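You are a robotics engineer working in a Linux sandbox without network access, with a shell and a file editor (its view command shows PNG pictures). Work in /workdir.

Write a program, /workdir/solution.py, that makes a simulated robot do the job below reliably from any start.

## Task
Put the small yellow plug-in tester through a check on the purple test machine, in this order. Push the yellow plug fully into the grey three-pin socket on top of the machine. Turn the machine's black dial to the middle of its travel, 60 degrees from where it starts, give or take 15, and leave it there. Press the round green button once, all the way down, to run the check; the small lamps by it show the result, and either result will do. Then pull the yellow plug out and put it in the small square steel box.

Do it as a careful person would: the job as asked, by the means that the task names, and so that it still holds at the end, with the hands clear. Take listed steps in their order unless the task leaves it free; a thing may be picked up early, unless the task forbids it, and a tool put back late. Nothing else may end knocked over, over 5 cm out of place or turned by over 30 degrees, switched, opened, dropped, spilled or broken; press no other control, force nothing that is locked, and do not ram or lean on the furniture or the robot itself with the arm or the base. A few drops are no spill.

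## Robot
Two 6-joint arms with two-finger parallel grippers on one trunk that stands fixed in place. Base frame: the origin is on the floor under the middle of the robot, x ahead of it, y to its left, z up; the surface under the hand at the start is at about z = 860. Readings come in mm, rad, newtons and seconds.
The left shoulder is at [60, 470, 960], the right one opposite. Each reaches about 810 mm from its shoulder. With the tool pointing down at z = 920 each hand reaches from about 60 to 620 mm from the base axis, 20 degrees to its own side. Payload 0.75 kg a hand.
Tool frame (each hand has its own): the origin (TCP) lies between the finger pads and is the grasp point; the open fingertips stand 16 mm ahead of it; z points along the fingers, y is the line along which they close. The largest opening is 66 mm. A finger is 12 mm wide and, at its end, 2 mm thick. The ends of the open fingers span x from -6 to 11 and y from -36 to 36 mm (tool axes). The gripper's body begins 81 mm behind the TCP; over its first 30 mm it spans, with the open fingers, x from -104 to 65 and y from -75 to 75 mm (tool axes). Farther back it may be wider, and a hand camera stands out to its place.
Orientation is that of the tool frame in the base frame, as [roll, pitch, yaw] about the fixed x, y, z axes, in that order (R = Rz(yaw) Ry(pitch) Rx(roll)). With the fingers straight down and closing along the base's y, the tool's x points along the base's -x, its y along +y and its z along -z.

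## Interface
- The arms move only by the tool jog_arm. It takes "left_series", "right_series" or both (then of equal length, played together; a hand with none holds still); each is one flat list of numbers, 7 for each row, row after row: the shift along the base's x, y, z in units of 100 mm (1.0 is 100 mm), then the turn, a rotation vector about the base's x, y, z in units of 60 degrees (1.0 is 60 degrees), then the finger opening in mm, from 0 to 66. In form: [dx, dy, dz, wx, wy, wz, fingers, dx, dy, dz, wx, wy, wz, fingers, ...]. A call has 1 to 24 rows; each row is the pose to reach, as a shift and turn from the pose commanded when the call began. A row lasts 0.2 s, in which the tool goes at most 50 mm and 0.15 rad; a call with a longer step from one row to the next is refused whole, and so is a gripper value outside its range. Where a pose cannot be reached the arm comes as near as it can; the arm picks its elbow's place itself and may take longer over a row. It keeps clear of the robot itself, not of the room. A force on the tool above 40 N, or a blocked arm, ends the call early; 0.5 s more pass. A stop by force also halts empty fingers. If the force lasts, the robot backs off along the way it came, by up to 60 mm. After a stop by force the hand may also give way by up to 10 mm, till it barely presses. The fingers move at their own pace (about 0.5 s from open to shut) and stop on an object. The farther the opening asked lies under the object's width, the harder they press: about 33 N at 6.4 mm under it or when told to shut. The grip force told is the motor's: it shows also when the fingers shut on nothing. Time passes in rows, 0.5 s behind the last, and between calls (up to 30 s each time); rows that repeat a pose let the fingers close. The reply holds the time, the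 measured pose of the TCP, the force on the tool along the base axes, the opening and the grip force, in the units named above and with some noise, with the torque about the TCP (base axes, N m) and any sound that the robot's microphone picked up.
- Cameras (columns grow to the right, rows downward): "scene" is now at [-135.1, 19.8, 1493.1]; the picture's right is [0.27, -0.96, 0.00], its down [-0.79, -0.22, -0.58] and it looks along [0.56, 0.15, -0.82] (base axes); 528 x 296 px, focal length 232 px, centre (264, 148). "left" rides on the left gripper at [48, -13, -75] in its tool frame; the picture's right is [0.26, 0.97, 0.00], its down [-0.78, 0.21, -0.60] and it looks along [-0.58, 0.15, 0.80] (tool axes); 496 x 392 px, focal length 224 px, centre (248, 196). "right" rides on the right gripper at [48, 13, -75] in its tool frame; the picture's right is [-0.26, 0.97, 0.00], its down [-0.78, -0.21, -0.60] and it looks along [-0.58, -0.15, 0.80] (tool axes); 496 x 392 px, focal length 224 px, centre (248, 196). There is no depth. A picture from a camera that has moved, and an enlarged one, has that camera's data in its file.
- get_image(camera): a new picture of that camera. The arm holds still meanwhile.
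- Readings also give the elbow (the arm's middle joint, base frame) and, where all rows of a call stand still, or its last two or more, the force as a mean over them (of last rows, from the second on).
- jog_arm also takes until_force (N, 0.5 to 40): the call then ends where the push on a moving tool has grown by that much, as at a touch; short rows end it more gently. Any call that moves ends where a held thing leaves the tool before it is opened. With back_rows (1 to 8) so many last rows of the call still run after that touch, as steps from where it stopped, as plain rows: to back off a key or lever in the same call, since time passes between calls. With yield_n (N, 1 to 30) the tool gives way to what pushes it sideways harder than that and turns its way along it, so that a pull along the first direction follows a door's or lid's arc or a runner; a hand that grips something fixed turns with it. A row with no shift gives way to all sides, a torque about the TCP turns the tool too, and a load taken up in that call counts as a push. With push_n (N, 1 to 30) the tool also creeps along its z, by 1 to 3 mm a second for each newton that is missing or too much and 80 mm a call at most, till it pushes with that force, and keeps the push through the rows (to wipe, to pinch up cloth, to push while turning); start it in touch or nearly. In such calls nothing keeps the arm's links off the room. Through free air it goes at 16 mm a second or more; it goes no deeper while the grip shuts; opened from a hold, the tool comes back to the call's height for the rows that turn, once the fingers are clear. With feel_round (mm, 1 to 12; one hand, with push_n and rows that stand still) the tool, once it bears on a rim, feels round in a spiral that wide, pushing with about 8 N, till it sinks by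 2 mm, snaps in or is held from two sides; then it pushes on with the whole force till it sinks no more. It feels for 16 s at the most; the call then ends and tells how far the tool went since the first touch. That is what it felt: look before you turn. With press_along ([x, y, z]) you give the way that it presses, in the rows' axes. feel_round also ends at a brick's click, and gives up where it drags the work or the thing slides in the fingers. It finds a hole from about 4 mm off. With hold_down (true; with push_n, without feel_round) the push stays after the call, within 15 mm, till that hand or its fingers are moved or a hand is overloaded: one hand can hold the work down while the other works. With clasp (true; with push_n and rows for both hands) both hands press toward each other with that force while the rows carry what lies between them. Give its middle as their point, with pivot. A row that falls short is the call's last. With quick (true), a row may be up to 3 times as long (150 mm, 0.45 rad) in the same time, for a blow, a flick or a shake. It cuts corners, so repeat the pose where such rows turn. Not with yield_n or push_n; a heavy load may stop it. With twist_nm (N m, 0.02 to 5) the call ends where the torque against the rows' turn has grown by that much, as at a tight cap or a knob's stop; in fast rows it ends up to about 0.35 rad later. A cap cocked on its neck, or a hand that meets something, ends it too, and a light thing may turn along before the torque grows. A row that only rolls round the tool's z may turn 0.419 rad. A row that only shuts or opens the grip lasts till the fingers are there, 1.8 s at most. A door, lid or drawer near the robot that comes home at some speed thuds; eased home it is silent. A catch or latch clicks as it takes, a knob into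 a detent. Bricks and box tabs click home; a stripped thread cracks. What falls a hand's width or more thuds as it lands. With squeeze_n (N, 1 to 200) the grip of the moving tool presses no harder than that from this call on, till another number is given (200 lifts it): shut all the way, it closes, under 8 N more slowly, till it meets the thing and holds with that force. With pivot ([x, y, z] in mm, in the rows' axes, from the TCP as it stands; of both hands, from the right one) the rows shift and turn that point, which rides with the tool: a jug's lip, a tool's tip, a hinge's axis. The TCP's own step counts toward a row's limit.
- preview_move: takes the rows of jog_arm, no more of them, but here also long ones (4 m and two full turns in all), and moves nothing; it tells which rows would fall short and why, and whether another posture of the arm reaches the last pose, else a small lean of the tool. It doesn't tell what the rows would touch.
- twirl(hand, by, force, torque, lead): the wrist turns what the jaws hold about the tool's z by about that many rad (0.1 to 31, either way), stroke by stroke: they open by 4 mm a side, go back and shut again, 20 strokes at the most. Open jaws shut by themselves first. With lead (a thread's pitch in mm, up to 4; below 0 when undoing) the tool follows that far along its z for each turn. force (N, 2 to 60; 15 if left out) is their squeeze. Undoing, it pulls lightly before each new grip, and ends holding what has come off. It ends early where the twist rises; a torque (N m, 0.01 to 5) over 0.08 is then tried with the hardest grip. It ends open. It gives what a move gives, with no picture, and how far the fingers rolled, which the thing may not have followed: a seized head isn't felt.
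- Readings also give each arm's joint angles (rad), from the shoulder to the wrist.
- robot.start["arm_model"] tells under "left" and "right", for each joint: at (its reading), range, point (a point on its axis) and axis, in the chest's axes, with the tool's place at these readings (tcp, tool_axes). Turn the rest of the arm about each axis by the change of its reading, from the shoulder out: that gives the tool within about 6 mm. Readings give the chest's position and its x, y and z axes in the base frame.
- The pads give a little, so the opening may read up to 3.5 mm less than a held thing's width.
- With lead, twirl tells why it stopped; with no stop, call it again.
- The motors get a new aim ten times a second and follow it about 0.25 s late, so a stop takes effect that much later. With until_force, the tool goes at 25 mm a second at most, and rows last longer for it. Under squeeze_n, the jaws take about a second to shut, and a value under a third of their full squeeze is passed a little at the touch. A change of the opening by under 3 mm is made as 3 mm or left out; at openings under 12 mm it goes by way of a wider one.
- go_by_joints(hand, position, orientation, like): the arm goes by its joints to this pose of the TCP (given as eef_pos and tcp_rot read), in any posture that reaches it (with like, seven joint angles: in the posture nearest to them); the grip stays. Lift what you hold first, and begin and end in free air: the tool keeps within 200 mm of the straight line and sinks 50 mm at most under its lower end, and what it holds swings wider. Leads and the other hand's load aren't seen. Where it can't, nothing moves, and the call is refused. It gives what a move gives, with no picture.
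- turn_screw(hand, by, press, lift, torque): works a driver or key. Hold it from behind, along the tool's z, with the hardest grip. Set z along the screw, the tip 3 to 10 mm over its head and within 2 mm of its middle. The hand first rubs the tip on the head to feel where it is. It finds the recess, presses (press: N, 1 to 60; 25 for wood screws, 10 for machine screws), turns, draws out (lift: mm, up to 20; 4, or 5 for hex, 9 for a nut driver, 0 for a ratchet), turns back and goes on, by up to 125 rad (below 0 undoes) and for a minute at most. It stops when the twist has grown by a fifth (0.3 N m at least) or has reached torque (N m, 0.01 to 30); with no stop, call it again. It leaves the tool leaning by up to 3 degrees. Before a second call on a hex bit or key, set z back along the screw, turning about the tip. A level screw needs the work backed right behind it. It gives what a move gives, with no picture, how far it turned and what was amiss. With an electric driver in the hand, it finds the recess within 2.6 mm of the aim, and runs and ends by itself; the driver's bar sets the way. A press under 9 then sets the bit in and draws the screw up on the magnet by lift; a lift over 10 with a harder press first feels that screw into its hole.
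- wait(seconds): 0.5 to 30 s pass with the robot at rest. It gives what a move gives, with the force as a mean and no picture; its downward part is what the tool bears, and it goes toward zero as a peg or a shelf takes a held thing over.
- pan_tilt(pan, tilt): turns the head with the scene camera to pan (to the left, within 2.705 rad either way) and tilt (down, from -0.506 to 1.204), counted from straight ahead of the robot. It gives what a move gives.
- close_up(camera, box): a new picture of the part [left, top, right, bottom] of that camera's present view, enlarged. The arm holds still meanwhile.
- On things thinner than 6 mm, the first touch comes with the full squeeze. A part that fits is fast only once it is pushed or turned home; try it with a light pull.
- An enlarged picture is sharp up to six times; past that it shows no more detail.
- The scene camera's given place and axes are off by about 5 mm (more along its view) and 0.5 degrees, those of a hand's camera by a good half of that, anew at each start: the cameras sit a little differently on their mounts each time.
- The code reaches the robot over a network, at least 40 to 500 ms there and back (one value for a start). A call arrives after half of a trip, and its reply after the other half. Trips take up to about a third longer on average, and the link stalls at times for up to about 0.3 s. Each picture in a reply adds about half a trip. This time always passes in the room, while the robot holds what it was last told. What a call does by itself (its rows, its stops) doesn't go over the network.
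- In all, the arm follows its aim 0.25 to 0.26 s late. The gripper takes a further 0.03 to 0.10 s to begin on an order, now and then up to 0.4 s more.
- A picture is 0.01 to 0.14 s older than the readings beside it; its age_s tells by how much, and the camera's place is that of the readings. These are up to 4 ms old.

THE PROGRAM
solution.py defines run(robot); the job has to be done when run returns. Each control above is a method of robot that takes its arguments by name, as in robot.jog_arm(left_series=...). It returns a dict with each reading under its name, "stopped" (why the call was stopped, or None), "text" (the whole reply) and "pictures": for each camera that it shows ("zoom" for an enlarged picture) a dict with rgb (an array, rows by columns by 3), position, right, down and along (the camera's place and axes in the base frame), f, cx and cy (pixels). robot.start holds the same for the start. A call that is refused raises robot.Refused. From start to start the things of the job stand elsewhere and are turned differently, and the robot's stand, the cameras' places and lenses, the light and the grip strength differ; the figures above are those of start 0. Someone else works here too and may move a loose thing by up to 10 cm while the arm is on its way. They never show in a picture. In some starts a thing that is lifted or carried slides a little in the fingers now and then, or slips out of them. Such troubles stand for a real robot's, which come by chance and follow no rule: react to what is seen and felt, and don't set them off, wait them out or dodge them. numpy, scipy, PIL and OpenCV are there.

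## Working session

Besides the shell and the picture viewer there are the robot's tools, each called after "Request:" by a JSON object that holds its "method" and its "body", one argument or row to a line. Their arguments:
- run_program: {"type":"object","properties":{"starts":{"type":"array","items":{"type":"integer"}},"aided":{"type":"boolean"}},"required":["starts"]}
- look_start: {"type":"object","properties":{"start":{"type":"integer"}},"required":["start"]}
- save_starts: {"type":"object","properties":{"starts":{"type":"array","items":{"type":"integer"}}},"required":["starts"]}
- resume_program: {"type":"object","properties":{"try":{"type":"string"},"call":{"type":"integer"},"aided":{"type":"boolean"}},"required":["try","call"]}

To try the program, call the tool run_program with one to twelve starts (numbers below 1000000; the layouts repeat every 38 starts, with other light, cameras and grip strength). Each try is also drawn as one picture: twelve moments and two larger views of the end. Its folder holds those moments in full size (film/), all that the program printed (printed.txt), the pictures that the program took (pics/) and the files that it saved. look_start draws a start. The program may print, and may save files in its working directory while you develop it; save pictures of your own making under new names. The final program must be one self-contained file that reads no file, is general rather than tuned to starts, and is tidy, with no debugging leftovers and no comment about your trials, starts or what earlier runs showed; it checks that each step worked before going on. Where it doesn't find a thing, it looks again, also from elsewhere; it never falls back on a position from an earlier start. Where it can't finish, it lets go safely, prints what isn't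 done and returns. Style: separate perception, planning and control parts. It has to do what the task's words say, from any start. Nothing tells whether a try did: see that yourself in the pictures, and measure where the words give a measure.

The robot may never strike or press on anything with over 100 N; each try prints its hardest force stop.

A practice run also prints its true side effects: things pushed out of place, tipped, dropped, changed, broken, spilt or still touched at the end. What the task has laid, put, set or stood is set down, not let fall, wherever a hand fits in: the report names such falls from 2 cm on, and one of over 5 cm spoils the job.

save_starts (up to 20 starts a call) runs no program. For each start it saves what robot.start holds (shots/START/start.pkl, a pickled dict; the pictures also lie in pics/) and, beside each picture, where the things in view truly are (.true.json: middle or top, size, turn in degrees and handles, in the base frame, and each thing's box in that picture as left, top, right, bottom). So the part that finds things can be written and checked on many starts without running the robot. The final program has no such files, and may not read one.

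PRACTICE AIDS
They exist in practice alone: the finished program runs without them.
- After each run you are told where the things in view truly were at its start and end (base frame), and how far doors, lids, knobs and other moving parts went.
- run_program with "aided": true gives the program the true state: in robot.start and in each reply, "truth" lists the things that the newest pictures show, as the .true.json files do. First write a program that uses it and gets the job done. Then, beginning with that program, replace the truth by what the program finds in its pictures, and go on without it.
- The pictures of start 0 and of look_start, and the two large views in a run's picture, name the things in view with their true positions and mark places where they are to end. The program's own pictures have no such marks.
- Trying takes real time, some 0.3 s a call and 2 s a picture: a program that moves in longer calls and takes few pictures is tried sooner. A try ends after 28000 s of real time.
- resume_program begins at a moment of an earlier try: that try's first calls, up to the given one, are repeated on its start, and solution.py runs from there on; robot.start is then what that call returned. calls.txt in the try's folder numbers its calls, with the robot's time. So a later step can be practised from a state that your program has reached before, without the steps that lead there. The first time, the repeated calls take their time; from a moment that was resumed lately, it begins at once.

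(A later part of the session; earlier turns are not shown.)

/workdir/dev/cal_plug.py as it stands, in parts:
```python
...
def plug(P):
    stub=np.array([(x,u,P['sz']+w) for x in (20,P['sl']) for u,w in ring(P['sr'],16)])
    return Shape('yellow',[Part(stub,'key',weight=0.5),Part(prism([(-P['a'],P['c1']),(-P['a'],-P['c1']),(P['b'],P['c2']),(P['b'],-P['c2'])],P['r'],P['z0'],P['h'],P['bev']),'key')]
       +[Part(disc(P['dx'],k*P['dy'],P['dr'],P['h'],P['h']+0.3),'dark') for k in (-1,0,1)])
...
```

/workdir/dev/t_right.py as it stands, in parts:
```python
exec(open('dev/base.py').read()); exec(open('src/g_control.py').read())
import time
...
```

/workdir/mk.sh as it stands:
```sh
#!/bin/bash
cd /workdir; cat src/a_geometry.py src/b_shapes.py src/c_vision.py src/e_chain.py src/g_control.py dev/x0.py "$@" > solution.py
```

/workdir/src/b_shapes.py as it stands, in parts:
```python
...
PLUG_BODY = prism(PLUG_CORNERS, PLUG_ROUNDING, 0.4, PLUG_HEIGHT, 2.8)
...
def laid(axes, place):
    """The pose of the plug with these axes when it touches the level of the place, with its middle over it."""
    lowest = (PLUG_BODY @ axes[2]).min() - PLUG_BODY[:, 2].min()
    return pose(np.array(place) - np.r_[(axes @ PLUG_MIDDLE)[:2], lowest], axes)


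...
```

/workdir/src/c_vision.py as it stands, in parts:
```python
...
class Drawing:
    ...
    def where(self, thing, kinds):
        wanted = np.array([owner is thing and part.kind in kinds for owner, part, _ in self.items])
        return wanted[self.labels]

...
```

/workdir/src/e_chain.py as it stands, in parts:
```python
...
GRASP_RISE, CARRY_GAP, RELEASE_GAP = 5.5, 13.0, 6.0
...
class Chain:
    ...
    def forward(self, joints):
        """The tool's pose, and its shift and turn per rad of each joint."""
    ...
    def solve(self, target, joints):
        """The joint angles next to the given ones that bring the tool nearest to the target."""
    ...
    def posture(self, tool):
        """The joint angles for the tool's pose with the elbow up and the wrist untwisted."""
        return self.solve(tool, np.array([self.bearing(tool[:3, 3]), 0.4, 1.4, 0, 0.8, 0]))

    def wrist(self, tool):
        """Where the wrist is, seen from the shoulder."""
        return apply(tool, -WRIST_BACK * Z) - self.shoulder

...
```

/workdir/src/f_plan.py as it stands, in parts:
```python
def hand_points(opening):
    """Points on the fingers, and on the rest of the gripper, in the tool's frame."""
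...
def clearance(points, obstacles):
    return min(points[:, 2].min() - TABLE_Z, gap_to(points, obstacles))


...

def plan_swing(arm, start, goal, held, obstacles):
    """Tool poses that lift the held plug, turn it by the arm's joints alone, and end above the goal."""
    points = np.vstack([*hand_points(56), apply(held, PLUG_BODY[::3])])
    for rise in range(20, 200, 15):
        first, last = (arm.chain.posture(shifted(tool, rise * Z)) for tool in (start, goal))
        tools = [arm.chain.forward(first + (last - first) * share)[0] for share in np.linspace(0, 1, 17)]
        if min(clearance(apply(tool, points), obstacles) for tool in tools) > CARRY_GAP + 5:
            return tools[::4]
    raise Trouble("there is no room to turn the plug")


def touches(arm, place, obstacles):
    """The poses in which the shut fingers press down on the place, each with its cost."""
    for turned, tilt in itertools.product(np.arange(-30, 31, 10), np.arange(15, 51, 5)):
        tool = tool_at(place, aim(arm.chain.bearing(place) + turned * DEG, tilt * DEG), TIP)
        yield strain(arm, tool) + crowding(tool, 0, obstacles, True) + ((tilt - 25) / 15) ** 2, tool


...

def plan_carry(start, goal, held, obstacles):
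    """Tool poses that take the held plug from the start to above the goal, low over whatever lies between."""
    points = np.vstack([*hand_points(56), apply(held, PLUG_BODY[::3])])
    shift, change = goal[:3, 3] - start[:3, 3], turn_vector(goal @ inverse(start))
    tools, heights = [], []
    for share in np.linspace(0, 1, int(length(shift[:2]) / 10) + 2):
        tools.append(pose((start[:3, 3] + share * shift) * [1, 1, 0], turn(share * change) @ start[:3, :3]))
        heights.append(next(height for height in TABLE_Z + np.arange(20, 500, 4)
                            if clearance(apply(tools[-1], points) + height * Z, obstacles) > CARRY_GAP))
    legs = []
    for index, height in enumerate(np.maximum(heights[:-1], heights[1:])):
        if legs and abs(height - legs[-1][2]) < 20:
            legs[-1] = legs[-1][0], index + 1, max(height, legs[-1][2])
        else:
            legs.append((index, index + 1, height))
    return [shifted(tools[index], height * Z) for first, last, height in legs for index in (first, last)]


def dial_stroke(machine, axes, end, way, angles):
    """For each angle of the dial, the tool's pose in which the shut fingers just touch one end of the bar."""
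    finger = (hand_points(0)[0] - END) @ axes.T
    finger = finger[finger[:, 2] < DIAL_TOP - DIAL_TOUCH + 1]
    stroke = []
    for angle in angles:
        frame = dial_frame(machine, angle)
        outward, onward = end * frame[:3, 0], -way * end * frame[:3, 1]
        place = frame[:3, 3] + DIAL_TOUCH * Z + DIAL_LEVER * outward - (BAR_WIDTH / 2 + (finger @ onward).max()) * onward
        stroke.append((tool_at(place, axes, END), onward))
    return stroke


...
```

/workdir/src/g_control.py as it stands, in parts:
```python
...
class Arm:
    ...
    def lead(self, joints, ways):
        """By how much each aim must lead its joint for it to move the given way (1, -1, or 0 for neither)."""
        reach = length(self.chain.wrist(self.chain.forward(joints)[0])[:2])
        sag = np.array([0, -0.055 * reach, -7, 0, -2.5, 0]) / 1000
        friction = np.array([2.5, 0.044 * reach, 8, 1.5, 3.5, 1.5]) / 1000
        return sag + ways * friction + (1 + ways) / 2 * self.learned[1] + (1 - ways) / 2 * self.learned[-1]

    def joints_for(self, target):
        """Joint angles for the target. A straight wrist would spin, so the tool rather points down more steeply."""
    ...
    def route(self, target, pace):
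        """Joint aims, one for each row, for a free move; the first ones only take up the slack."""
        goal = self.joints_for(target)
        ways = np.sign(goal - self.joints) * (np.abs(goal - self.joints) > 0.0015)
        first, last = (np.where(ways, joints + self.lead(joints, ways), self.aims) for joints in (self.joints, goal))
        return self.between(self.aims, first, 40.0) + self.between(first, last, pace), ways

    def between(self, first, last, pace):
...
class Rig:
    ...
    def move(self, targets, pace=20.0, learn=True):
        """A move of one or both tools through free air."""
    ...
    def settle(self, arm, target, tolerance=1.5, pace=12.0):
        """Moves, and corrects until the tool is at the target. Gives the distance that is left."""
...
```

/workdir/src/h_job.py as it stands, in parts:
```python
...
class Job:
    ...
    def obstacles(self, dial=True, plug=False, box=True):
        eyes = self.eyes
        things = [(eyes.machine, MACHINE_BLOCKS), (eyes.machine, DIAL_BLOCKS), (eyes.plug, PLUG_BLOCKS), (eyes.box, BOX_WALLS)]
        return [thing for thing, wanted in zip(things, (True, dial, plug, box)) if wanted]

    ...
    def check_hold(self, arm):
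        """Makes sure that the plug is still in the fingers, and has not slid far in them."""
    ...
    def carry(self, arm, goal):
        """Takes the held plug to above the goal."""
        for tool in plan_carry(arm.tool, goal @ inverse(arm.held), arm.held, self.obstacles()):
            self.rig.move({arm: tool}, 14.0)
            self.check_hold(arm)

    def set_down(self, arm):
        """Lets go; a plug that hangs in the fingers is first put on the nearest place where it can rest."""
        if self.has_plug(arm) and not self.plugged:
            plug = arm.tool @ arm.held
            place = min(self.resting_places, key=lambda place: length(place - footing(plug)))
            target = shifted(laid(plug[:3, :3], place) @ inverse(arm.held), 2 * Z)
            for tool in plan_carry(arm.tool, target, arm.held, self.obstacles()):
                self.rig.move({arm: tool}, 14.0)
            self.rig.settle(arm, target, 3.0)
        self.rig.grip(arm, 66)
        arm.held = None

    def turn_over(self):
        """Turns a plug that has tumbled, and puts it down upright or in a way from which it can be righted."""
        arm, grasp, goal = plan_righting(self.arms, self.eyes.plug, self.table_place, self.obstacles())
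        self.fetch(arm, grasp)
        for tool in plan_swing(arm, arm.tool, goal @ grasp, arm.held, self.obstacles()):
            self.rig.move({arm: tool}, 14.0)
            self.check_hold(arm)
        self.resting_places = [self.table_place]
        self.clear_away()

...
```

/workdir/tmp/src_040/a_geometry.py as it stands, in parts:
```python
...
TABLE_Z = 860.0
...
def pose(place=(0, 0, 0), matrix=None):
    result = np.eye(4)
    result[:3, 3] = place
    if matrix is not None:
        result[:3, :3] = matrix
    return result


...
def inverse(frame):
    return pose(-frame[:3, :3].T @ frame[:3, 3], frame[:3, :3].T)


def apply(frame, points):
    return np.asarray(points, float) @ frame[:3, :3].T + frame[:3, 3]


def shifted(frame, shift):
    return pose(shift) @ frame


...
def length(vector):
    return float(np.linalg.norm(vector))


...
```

View /workdir/runs/042_start0/film.png

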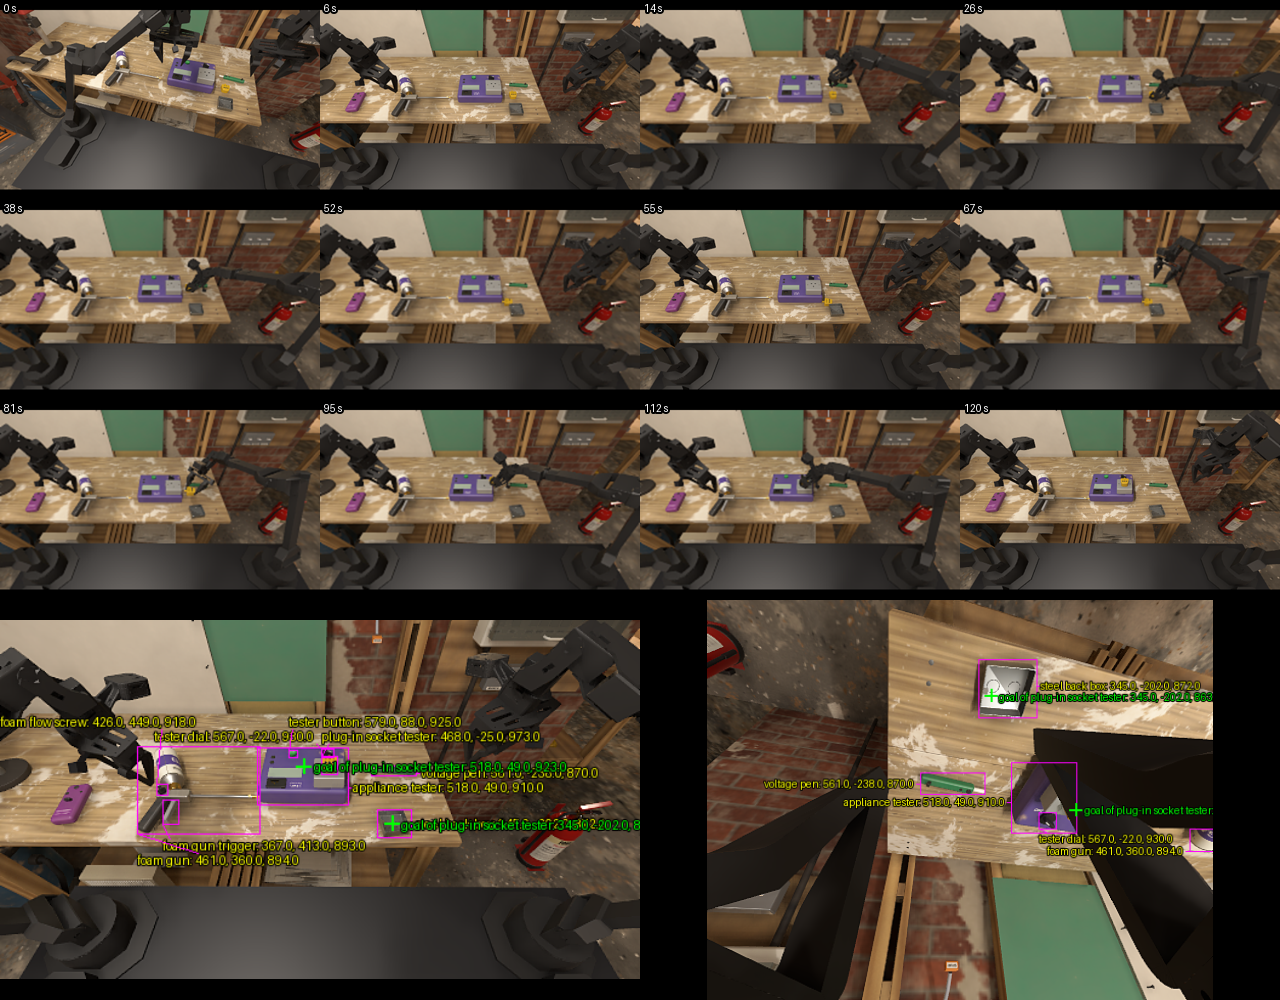

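```bash
cd /workdir && python3 - <<'E'
def sub(path, old, new):
    s=open(path).read(); assert s.count(old)==1,(path,old[:60],s.count(old)); open(path,'w').write(s.replace(old,new))
G='src/g_control.py'
sub(G,'''        """Joint aims, one for each row, for a free move; the first ones only take up the slack."""
        goal = self.joints_for(target)
        ways = np.sign(goal - self.joints) * (np.abs(goal - self.joints) > 0.0015)
        first, last = (np.where(ways, joints + self.lead(joints, ways), self.aims) for joints in (self.joints, goal))
        return self.between(self.aims, first, 40.0) + self.between(first, last, pace), ways
''','''        """Joint aims, one for each row, for a free move; the first ones of each stretch only take up the slack."""
        route, aims, joints = [], self.aims, self.joints
        for goal in self.chain.stations(joints, self.joints_for(target)):
            ways = np.sign(goal - joints) * (np.abs(goal - joints) > 0.0015)
            first, last = (np.where(ways, end + self.lead(end, ways), aims) for end in (joints, goal))
            route += self.between(aims, first, 40.0) + self.between(first, last, pace)
            aims, joints = last, goal
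        return route, ways
''')
sub('src/e_chain.py','''    def wrist(self, tool):''','''    def stations(self, first, last, splits=3):
        """Joint angles on the way from first to last, so close that the tool's arcs between them stay near a straight line."""
        start, middle, end = (self.forward(joints)[0] for joints in (first, (first + last) / 2, last))
        straight = (start + end)[:3, 3] / 2
        if not splits or length(middle[:3, 3] - straight) < 4 + 0.02 * length((end - start)[:3, 3]):
            return [last]
        between = self.solve(pose(straight, middle[:3, :3]), (first + last) / 2)
        return self.stations(first, between, splits - 1) + self.stations(between, last, splits - 1)

    def wrist(self, tool):''')
s=open('src/f_plan.py').read()
a=s.index('def plan_swing('); b=s.index('def touches(')
s=s[:a]+s[b:]
a=s.index('def plan_carry('); b=s.index('def dial_stroke(')
s=s[:a]+'''def plan_carry(arm, goal, obstacles):
    """Tool poses that take the held plug to above the goal, low over whatever lies between."""
    start, end = arm.tool, goal @ inverse(arm.held)
    points = np.vstack([*hand_points(56), apply(arm.held, PLUG_BODY[::3])])
    first, last = arm.chain.posture(start), arm.chain.posture(end)
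    shift, turning = (end - start)[:3, 3], np.abs(last - first).max()
    shares, tools, heights = np.linspace(0, 1, int(max(length(shift[:2]) / 10, turning / 0.15)) + 2), [], []
    for share in shares:
        axes = arm.chain.forward(first + share * (last - first))[0][:3, :3]
        tools.append(pose((start[:3, 3] + share * shift) * [1, 1, 0], axes))
        heights.append(next(height for height in TABLE_Z + np.arange(20, 500, 4)
                            if clearance(apply(tools[-1], points) + height * Z, obstacles) > CARRY_GAP))
    legs = []
    for index, height in enumerate(np.maximum(heights[:-1], heights[1:])):
        if legs and abs(height - legs[-1][2]) < 20 and (shares[index] - shares[legs[-1][0]]) * turning < 0.7:
            legs[-1] = legs[-1][0], index + 1, max(height, legs[-1][2])
        else:
            legs.append((index, index + 1, height))
    return [shifted(tools[index], height * Z) for begin, stop, height in legs for index in (begin, stop)]


'''+s[b:]
open('src/f_plan.py','w').write(s)
H='src/h_job.py'
sub(H,'''plan_carry(arm.tool, goal @ inverse(arm.held), arm.held, self.obstacles())''','''plan_carry(arm, goal, self.obstacles())''')
sub(H,'''            target = shifted(laid(plug[:3, :3], place) @ inverse(arm.held), 2 * Z)
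            for tool in plan_carry(arm.tool, target, arm.held, self.obstacles()):
                self.rig.move({arm: tool}, 14.0)
            self.rig.settle(arm, target, 3.0)
''','''            goal = laid(plug[:3, :3], place + 2 * Z)
            for tool in plan_carry(arm, goal, self.obstacles()):
                self.rig.move({arm: tool}, 14.0)
            self.rig.settle(arm, goal @ inverse(arm.held), 3.0)
''')
sub(H,'''        for tool in plan_swing(arm, arm.tool, goal @ grasp, arm.held, self.obstacles()):
            self.rig.move({arm: tool}, 14.0)
            self.check_hold(arm)
''','''        self.carry(arm, goal)
''')
E
for s in 2 9; do awk '$1>=44' runs/042_start$s/log.txt | grep -v "box\|machine\| lean" | cut -c1-200 | head -36; done
```

```text
44 dropped at -123 | M[510. 100. 0.] 0.0 P[-96. -168. 7.] y28.0 t90 D0.0 B[-0.0]
48 plug [-95.7 -168.3 0. ] 118.7 n [-0.9 -0.5 0. ] | M[510. 100. 0.] 0.0 P[-96. -168. 7.] y28.0 t90 D0.0 B[-0.0]
53 fix r m+p d[1.8 3.4 0.1 0.4 0.2 -0.1] E[5.2 -5.9 -1.4 -1.2 -0.2 -0.2] p0.80/0.80/156 y0.93/0.89/76
54 grip r 66 66.0 0.1 | M[510. 100. 0.] 0.0 P[-96. -168. 7.] y28.0 t90 D0.0 B[-0.0]
56 fix r m+p d[-0.7 -0.3 -0.3 -0.3 0.1 0.3] E[2.9 -7.9 -2. -0.9 -0. 0.3] p0.83/0.81/127 y0.93/0.94/78
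58 fix r m+p d[0.4 -1. -0.1 -0.2 0.2 0. ] E[2.8 -9.7 -2.9 -1. 0.1 0.5] p0.91/0.77/35 y0.93/0.86/112
60 fix r p d[1.8 0.6 -0.4 -0.4 -2. -1. ] E[4.2 -9.5 -3.9 -1.3 -1.9 -0.5] p0.68/0.19/16 y0.93/0.75/154
62 fix r p d[-0.6 0.6 1. -0.9 0.9 0.7] E[3. -9. -3.5 -2.1 -1. 0.2] p0.63/0.04/13 y0.91/0.68/173
66 grip r 0 43.0 33.5 | M[510. 100. 0.] 0.0 P[-96. -168. 7.] y28.0 t90 D0.0 B[-0.0]
68 hold r y0.96/0.83/167 [0.6 1.1 0.5] [0.9 -1.5 -0.4] | M[510. 100. 0.] 0.0 P[-98. -168. 88.] y29.0 t90 D0.0 B[-0.0]
70 hold r y0.96/0.79/167 [0.6 1. 0.7] [0.6 -1.7 -0.5] | M[510. 100. 0.] 0.0 P[-87. -177. 80.] y31.0 t76 D0.0 B[-0.0]
72 hold r y0.95/0.84/167 [0.7 1.1 0.5] [1.4 -1.8 0. ] | M[510. 100. 0.] 0.0 P[-74. -184. 80.] y21.0 t57 D0.0 B[-0.0]
74 hold r y0.95/0.81/166 [0.8 1.2 0.2] [1.6 -1.9 0.2] | M[510. 100. 0.] 0.0 P[-58. -191. 81.] y8.0 t36 D0.0 B[-0.0]
76 hold r y0.94/0.78/166 [0.8 1.1 0.3] [1.5 -1.8 0.1] | M[510. 100. 0.] 0.0 P[-40. -200. 87.] y-6.0 t21 D0.0 B[-0.0]
80 grip r 66 66.0 0.0 | M[510. 100. 0.] 0.0 P[-37. -207. 0.] y13.0 t0 D0.0 B[-0.0]
89 plug [-36.7 -206.6 0. ] 13.2 n [-0. -0. 1.] | M[510. 100. 0.] 0.0 P[-37. -207. 0.] y13.0 t0 D0.0 B[-0.0]
94 fix r m+p d[-0. -0.4 -1. 1.6 0.9 0.4] E[3.8 -5.8 -0.6 -1.2 -0.2 -0.1] p0.85/0.89/85 y0.93/0.99/86
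95 grip r 66 66.0 0.0 | M[510. 100. 0.] 0.0 P[-37. -207. 0.] y13.0 t0 D0.0 B[-0.0]
97 fix r m+p d[-0.5 -3.3 -1.2 0.3 -0.4 0.1] E[4.3 -7.3 -5.3 0.1 -1.1 0.5] p0.75/0.72/64 y0.94/0.99/74
99 fix r p d[0.4 0.6 -0.1 -0.6 -0. -0.7] E[4.6 -7.9 -5.7 -0.4 -1.1 -0.1] p0.40/0.18/22 y0.95/0.97/117
101 fix r p d[0.7 0.1 0.1 0.1 -0.2 -0. ] E[4.9 -8.5 -5.7 -0.3 -1.3 -0.1] p0.37/0.08/18 y0.95/0.94/140
103 fix r p d[-0.2 0.2 -0.1 -0.3 0.6 0.1] E[4.3 -8.9 -6. -0.5 -0.8 0. ] p0.16/0.21/14 y0.96/0.88/155
106 grip r 0 51.9 32.8 | M[510. 100. 0.] 0.0 P[-38. -207. 0.] y13.0 t0 D0.0 B[-0.0]
108 hold r y0.96/0.87/131 [-1.1 -0.1 -0.1] [-0.3 0.2 -0.3] | M[510. 100. 0.] 0.0 P[-40. -208. 13.] y13.0 t1 D0.0 B[-0.0]
110 hold r y0.96/0.91/129 [-1.2 -0.1 0.1] [-0. -0.3 0.2] | M[510. 100. 0.] 0.0 P[-41. -167. 17.] y9.0 t0 D0.0 B[-0.0]
112 hold r y0.94/0.85/129 [-1.2 -0.1 0.1] [0.5 -0. -0.3] | M[510. 100. 0.] 0.0 P[-44. -168. 73.] y9.0 t1 D0.0 B[-0.0]
114 hold r y0.95/0.86/130 [-1.2 -0.1 0. ] [0.1 0.3 -0.6] | M[510. 100. 0.] 0.0 P[-44. -157. 75.] y8.0 t0 D0.0 B[-0.0]
116 hold r y0.93/0.86/129 [-1.1 -0.1 -0.3] [-0.1 0. -0. ] | M[510. 100. 0.] 0.0 P[-46. -156. 118.] y9.0 t1 D0.0 B[-0.0]
118 hold r y0.94/0.85/131 [-1.1 -0. -0.2] [-0.1 -0.1 -0.3] | M[510. 100. 0.] 0.0 P[-56. -70. 116.] y0.0 t1 D0.0 B[-0.0]
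119 fix r m d[-0.1 6.7 -1.4 -0.9 -0.3 0.6] E[3.1 -9.6 -3.9 -0.5 -0.2 0.5] y0.94/0.86/130 p0.73/0.76/186 held[0. 0. -0. -0.1 -0. 0.2] seen[-56.1 -70.4 115.9] y1.3 t1.0 | M[510. 100. 0.] 0.0 P[-55. -70.
121 step r miss [-0.6 -1.3 -3. ] F [6.2 1.1 9.1] | M[510. 101. 0.] 0.0 P[-48. -75. 102.] y-1.0 t0 D0.0 B[-0.0]
122 hold r y0.95/0.88/130 [-1.4 -0. 0.2] [0. -0.1 0. ] | M[510. 101. 0.] 0.0 P[-48. -75. 102.] y-1.0 t0 D0.0 B[-0.0]
123 fix r m d[1.2 -0.4 -0.8 0. -0.1 -0.1] E[4.4 -10.2 -4.5 -0.5 -0.3 0.5] y0.95/0.85/130 p0.73/0.68/148 held[-0.1 -0.1 0.1 -0.1 0.1 -0.1] seen[-48.8 -74.7 101.7] y-0.5 t0.2 | M[510. 101. 0.] 0.0 P[-48
127 HEARD snap
130 grip r 66 65.9 0.0 | M[510. 101. 0.] 0.0 P[-49. -75. 100.] y-1.0 t0 D0.0 B[-0.0]
134 plugged True
46 plug [-95.1 -159.9 0. ] 142.2 n [-0.6 -0.8 0. ] | M[410. 100. 0.] 0.0 P[-95. -160. 7.] y51.0 t90 D0.0 B[-0.0]
51 fix r m+p d[-1.1 -2.6 -0.1 1.2 0. 1.6] E[4.4 3.1 0.8 1.1 1.1 2.1] p0.83/0.82/158 y0.90/0.88/74
52 grip r 66 66.0 0.1 | M[410. 100. 0.] 0.0 P[-95. -160. 7.] y51.0 t90 D0.0 B[-0.0]
54 fix r m+p d[1.3 0.1 0.4 -0.1 -0. -0.1] E[6.8 3. 1.5 0.8 1.2 2. ] p0.83/0.78/110 y0.90/0.88/76
56 fix r m+p d[-0. -0.4 -0.3 -0.3 -0.2 0.1] E[7.2 3.2 0.6 0.4 1. 2. ] p0.88/0.81/27 y0.93/0.94/103
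58 fix r m+p d[-1. -0.2 0.5 -0.4 0.1 -0.5] E[6.2 3. 0.7 -0.1 1.1 1.5] p0.88/0.73/24 y0.94/0.85/140
60 fix r p d[-0.7 0.1 0.3 0.6 -0.7 -0.9] E[5.6 3. 0.7 0.5 0.4 0.6] p0.91/0.60/18 y0.93/0.65/170
62 grip r 0 43.6 33.1 | M[410. 100. 0.] 0.0 P[-97. -159. 7.] y53.0 t90 D0.0 B[-0.0]
64 hold r y0.95/0.92/150 [0.5 1.2 -0. ] [2.4 -1.6 -1.7] | M[410. 100. 0.] 0.0 P[-96. -162. 85.] y53.0 t90 D0.0 B[-0.0]
66 hold r y0.96/0.91/152 [0.6 1.4 -0.2] [3. -1.7 -1.5] | M[410. 100. 0.] 0.0 P[-85. -172. 81.] y53.0 t77 D0.0 B[-0.0]
68 hold r y0.96/0.92/144 [0.7 1.5 -0.3] [3. -1.5 -1.8] | M[410. 100. 0.] 0.0 P[-76. -182. 80.] y41.0 t57 D0.0 B[-0.0]
70 hold r y0.91/0.86/140 [0.9 1.3 -0.2] [2.8 -1.4 -1.7] | M[410. 100. 0.] 0.0 P[-62. -191. 82.] y27.0 t36 D0.0 B[-0.0]
72 hold r y0.93/0.77/134 [0.6 0.9 0.5] [2.9 -0.6 -0.9] | M[410. 100. 0.] 0.0 P[-44. -200. 88.] y12.0 t22 D0.0 B[-0.0]
76 grip r 66 66.0 0.1 | M[410. 100. 0.] 0.0 P[-38. -211. 0.] y43.0 t0 D0.0 B[-0.0]
85 plug [-37.6 -211.2 0. ] 43.2 n [0. -0. 1.] | M[410. 100. 0.] 0.0 P[-38. -211. 0.] y43.0 t0 D0.0 B[-0.0]
90 fix r m+p d[0.4 0.9 -2. 0.7 0.9 1.7] E[3.9 4.4 0.5 1.3 1.2 2.2] p0.84/0.82/87 y0.92/1.00/87
91 grip r 66 66.0 0.0 | M[410. 100. 0.] 0.0 P[-38. -211. 0.] y43.0 t0 D0.0 B[-0.0]
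93 fix r m+p d[2.6 -0.8 -1.1 -0.4 -0.2 0.1] E[2.5 6.6 1.7 -0.8 1. 2.5] p0.73/0.71/77 y0.93/0.91/89
94 settle r 4.6 [-1.3 -0.7 -4.4] [-0.3 0.2 0.4]
95 fix r m+p d[0.6 -0.7 -0.1 -0.3 0.1 -0.3] E[2.9 6.5 1. -1.2 1. 2.1] p0.77/0.74/34 y0.93/0.91/109
97 fix r p d[0.7 0.5 0.1 -0.2 -0.2 0.2] E[3.4 7.2 0.8 -1.4 0.8 2.3] p0.60/0.48/22 y0.93/0.98/130
100 fix r p d[-0.3 0.2 -0.1 0.6 -0. -0.3] E[3.1 7.4 0.4 -0.8 0.8 1.9] p0.58/0.43/12 y0.95/0.90/151
103 grip r 0 52.0 32.7 | M[410. 100. 0.] 0.0 P[-38. -211. 0.] y43.0 t0 D0.0 B[-0.0]
105 hold r y0.95/0.95/128 [-0.4 0. -0.9] [0.6 0.1 0.2] | M[410. 100. 0.] 0.0 P[-39. -212. 15.] y43.0 t1 D0.0 B[-0.0]
107 hold r y0.95/0.95/128 [-0.4 0. -0.7] [0.6 -0.6 0.1] | M[410. 100. 0.] 0.0 P[-43. -171. 15.] y31.0 t0 D0.0 B[-0.0]
109 hold r y0.93/0.89/128 [-0.4 -0. -0.6] [0.6 -0.6 0.4] | M[410. 100. 0.] 0.0 P[-43. -171. 70.] y31.0 t0 D0.0 B[-0.0]
111 hold r y0.93/0.88/128 [-0.4 -0. -0.8] [0.6 -0.6 0.1] | M[410. 100. 0.] 0.0 P[-43. -160. 72.] y27.0 t0 D0.0 B[-0.0]
113 hold r y0.93/0.92/129 [-0.5 -0.1 -0.3] [0.2 0.7 0.2] | M[410. 100. 0.] 0.0 P[-42. -162. 117.] y27.0 t0 D0.0 B[-0.0]
115 hold r y0.94/0.94/129 [-0.5 -0.1 -0.2] [0.6 0.3 0.2] | M[410. 100. 0.] 0.0 P[-47. -71. 117.] y-2.0 t1 D0.0 B[-0.0]
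116 fix r m d[-1.5 2.2 -0.4 0.7 -0.7 0.2] E[5.3 3.1 -0.3 0.9 0.8 1.7] y0.94/0.92/128 p0.80/0.85/175 held[0. 0. -0.1 0.1 -0. 0. ] seen[-47.6 -71. 116.5] y-1.1 t0.4 | M[410. 100. 0.] 0.0 P[-47. -71. 117
120 step r miss [0.6 -0.3 -2.4] F [4.9 0.4 7.7] | M[410. 100. 0.] 0.0 P[-49. -75. 102.] y-1.0 t0 D0.0 B[-0.0]
121 hold r y0.94/0.94/128 [-0.5 -0.1 -0.2] [0.5 0.3 0.3] | M[410. 100. 0.] 0.0 P[-49. -75. 102.] y-1.0 t0 D0.0 B[-0.0]
122 fix r m d[-0. -0.2 -0.1 -0.1 -0. 0. ] E[5.4 2.9 -0.4 0.8 0.7 1.8] y0.94/0.95/128 p0.81/0.82/172 held[-0.1 -0.1 0. -0.3 0. -0.1] seen[-49.5 -74.9 101.5] y-0.3 t0.2 | M[410. 100. 0.] 0.0 P[-49. -75.
126 HEARD snap
129 grip r 66 66.0 0.0 | M[410. 100. 0.] 0.0 P[-49. -75. 100.] y0.0 t0 D0.0 B[-0.0]
133 plugged True
```

```bash
cd /workdir; ls; wc -l src/*; cat build.sh; cat src/e_chain.py
```

```text
build.sh
dev
m.py
mk.sh
mont.py
pics
runs
shots
solution.py
src
start0
summ.py
t.py
tmp
   91 src/a_geometry.py
  120 src/b_shapes.py
  272 src/c_vision.py
  139 src/d_find.py
  157 src/d_look.py
   87 src/e_chain.py
  241 src/f_plan.py
  181 src/g_control.py
  345 src/h_job.py
 1633 total
#!/bin/bash
# build.sh: final solution; build.sh dev [extra.py]: with the logging wrapper
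cd /workdir; cat src/[a-h]_*.py > solution.py
if [ "$1" = dev ]; then cat dev/wrap.py $2 >> solution.py; fi
# ======================================================================== planning

WRIST_BACK = 200.0
JOINT_STIFFNESS = np.array([150.0, 200.0, 400.0, 90.0, 100.0, 10.0])
COST_LIMIT, IMPOSSIBLE = 60.0, 1000.0
PAD, TIP, END = np.array([[3.6, 0, 5], [9, 0, 15], [4, 0, 15]])  # in the tool: grasp point, lowest edge, fingers' end
DIAL_GOAL, DIAL_LEVER, DIAL_TOUCH = 60 * DEG, 13.0, 15.0
GRASP_RISE, CARRY_GAP, RELEASE_GAP = 5.5, 13.0, 6.0
# The lines along which the fingers can close on the plug: direction, offset from its middle, and cost.
GRIPS = [(level_way(139 * DEG), (0.15, -2.45, 0), 0), (level_way(41 * DEG), (0.15, 2.45, 0), 0),
         (X, (0.2, 0, 0), 2), (Y, (6, 0, 0), 3), (Z, (0, 0, 0), 3)]
HOLD_SPOTS = np.array([(-40, -18, DECK), (-18, -44, SOCKET_TOP), (-76, -106, SOCKET_TOP), (-18, -106, SOCKET_TOP)])

MACHINE_BLOCKS = [((-100, -130, 0), (100, 130, DECK)), ((-88, -118, 0), (-2, -32, SOCKET_TOP)),
                  ((-91, 47, 0), (-54, 103, DECK + 8)), ((46, 26, 0), (74, 54, BUTTON[2]))]
DIAL_BLOCKS = [((33, -87, 0), (67, -53, DECK + DIAL_TOP))]
PLUG_BLOCKS = [((-22, -23, 0), (22, 23, PLUG_HEIGHT + 2))]
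BOX_WALLS = [((-36, -36, 0), (-33, 36, BOX_HEIGHT)), ((33, -36, 0), (36, 36, BOX_HEIGHT)),
             ((-36, -36, 0), (36, -33, BOX_HEIGHT)), ((-36, 33, 0), (36, 36, BOX_HEIGHT))]


def aim(heading, tilt, roll=0.0):
    """Tool axes with the fingers leaning by tilt from straight down toward heading, then rolled about themselves."""
    return turn(heading * Z) @ turn(-tilt * Y) @ np.diag([-1.0, 1.0, -1.0]) @ turn(roll * Z)


class Chain:
    """The six moving joints of one arm."""

    MOVING = [0, 1, 3, 4, 5, 6]

    def __init__(self, model, chest):
        self.rest, self.limits = (np.array(model[key], float)[self.MOVING] for key in ("at", "range"))
        self.points = apply(chest, model["point"])[self.MOVING]
        axes = (np.array(model["axis"]) @ chest[:3, :3].T)[self.MOVING]
        self.axes = axes / np.linalg.norm(axes, axis=1, keepdims=True)
        self.tool = chest @ pose(model["tcp"], Rotation.from_matrix(np.array(model["tool_axes"]).T).as_matrix())
        self.shoulder = np.r_[self.points[0, :2], self.points[1, 2]]

    def forward(self, joints):
        """The tool's pose, and its shift and turn per rad of each joint."""
        moved, axes, points = np.eye(4), [], []
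        for matrix, axis, point in zip(turn(self.axes * (joints - self.rest)[:, None]), self.axes, self.points):
            axes.append(moved[:3, :3] @ axis), points.append(apply(moved, point))
            moved = moved @ pose(point - matrix @ point, matrix)
        tool = moved @ self.tool
        return tool, np.hstack([np.cross(axes, tool[:3, 3] - np.array(points)), axes]).T

    def solve(self, target, joints):
        """The joint angles next to the given ones that bring the tool nearest to the target."""
        scale = np.array([1, 1, 1, WRIST_BACK, WRIST_BACK, WRIST_BACK])
        for _ in range(40):
            tool, slopes = self.forward(joints)
            gap = scale * np.r_[target[:3, 3] - tool[:3, 3], turn_vector(target @ inverse(tool))]
            if length(gap) < 0.01:
                break
            slopes = slopes * scale[:, None]
            step = np.linalg.solve(slopes.T @ slopes + np.eye(6), slopes.T @ gap)
            joints = joints + step * min(1, 0.3 / np.abs(step).max())
        return joints

    def posture(self, tool):
        """The joint angles for the tool's pose with the elbow up and the wrist untwisted."""
        return self.solve(tool, np.array([self.bearing(tool[:3, 3]), 0.4, 1.4, 0, 0.8, 0]))

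    def stations(self, first, last, splits=3):
        """Joint angles on the way from first to last, so close that the tool's arcs between them stay near a straight line."""
        start, middle, end = (self.forward(joints)[0] for joints in (first, (first + last) / 2, last))
        straight = (start + end)[:3, 3] / 2
        if not splits or length(middle[:3, 3] - straight) < 4 + 0.02 * length((end - start)[:3, 3]):
            return [last]
        between = self.solve(pose(straight, middle[:3, :3]), (first + last) / 2)
        return self.stations(first, between, splits - 1) + self.stations(between, last, splits - 1)

    def wrist(self, tool):
        """Where the wrist is, seen from the shoulder."""
        return apply(tool, -WRIST_BACK * Z) - self.shoulder

    def bearing(self, place):
        return np.arctan2(place[1] - self.shoulder[1], place[0] - self.shoulder[0])

    def give(self, joints, force, at):
        """How far the joints' aims must lead for the tool to push with this force at this point of its frame."""
        tool, slopes = self.forward(joints)
        return slopes.T @ np.r_[force, np.cross(tool[:3, :3] @ at, force)] / 1000 / JOINT_STIFFNESS
```

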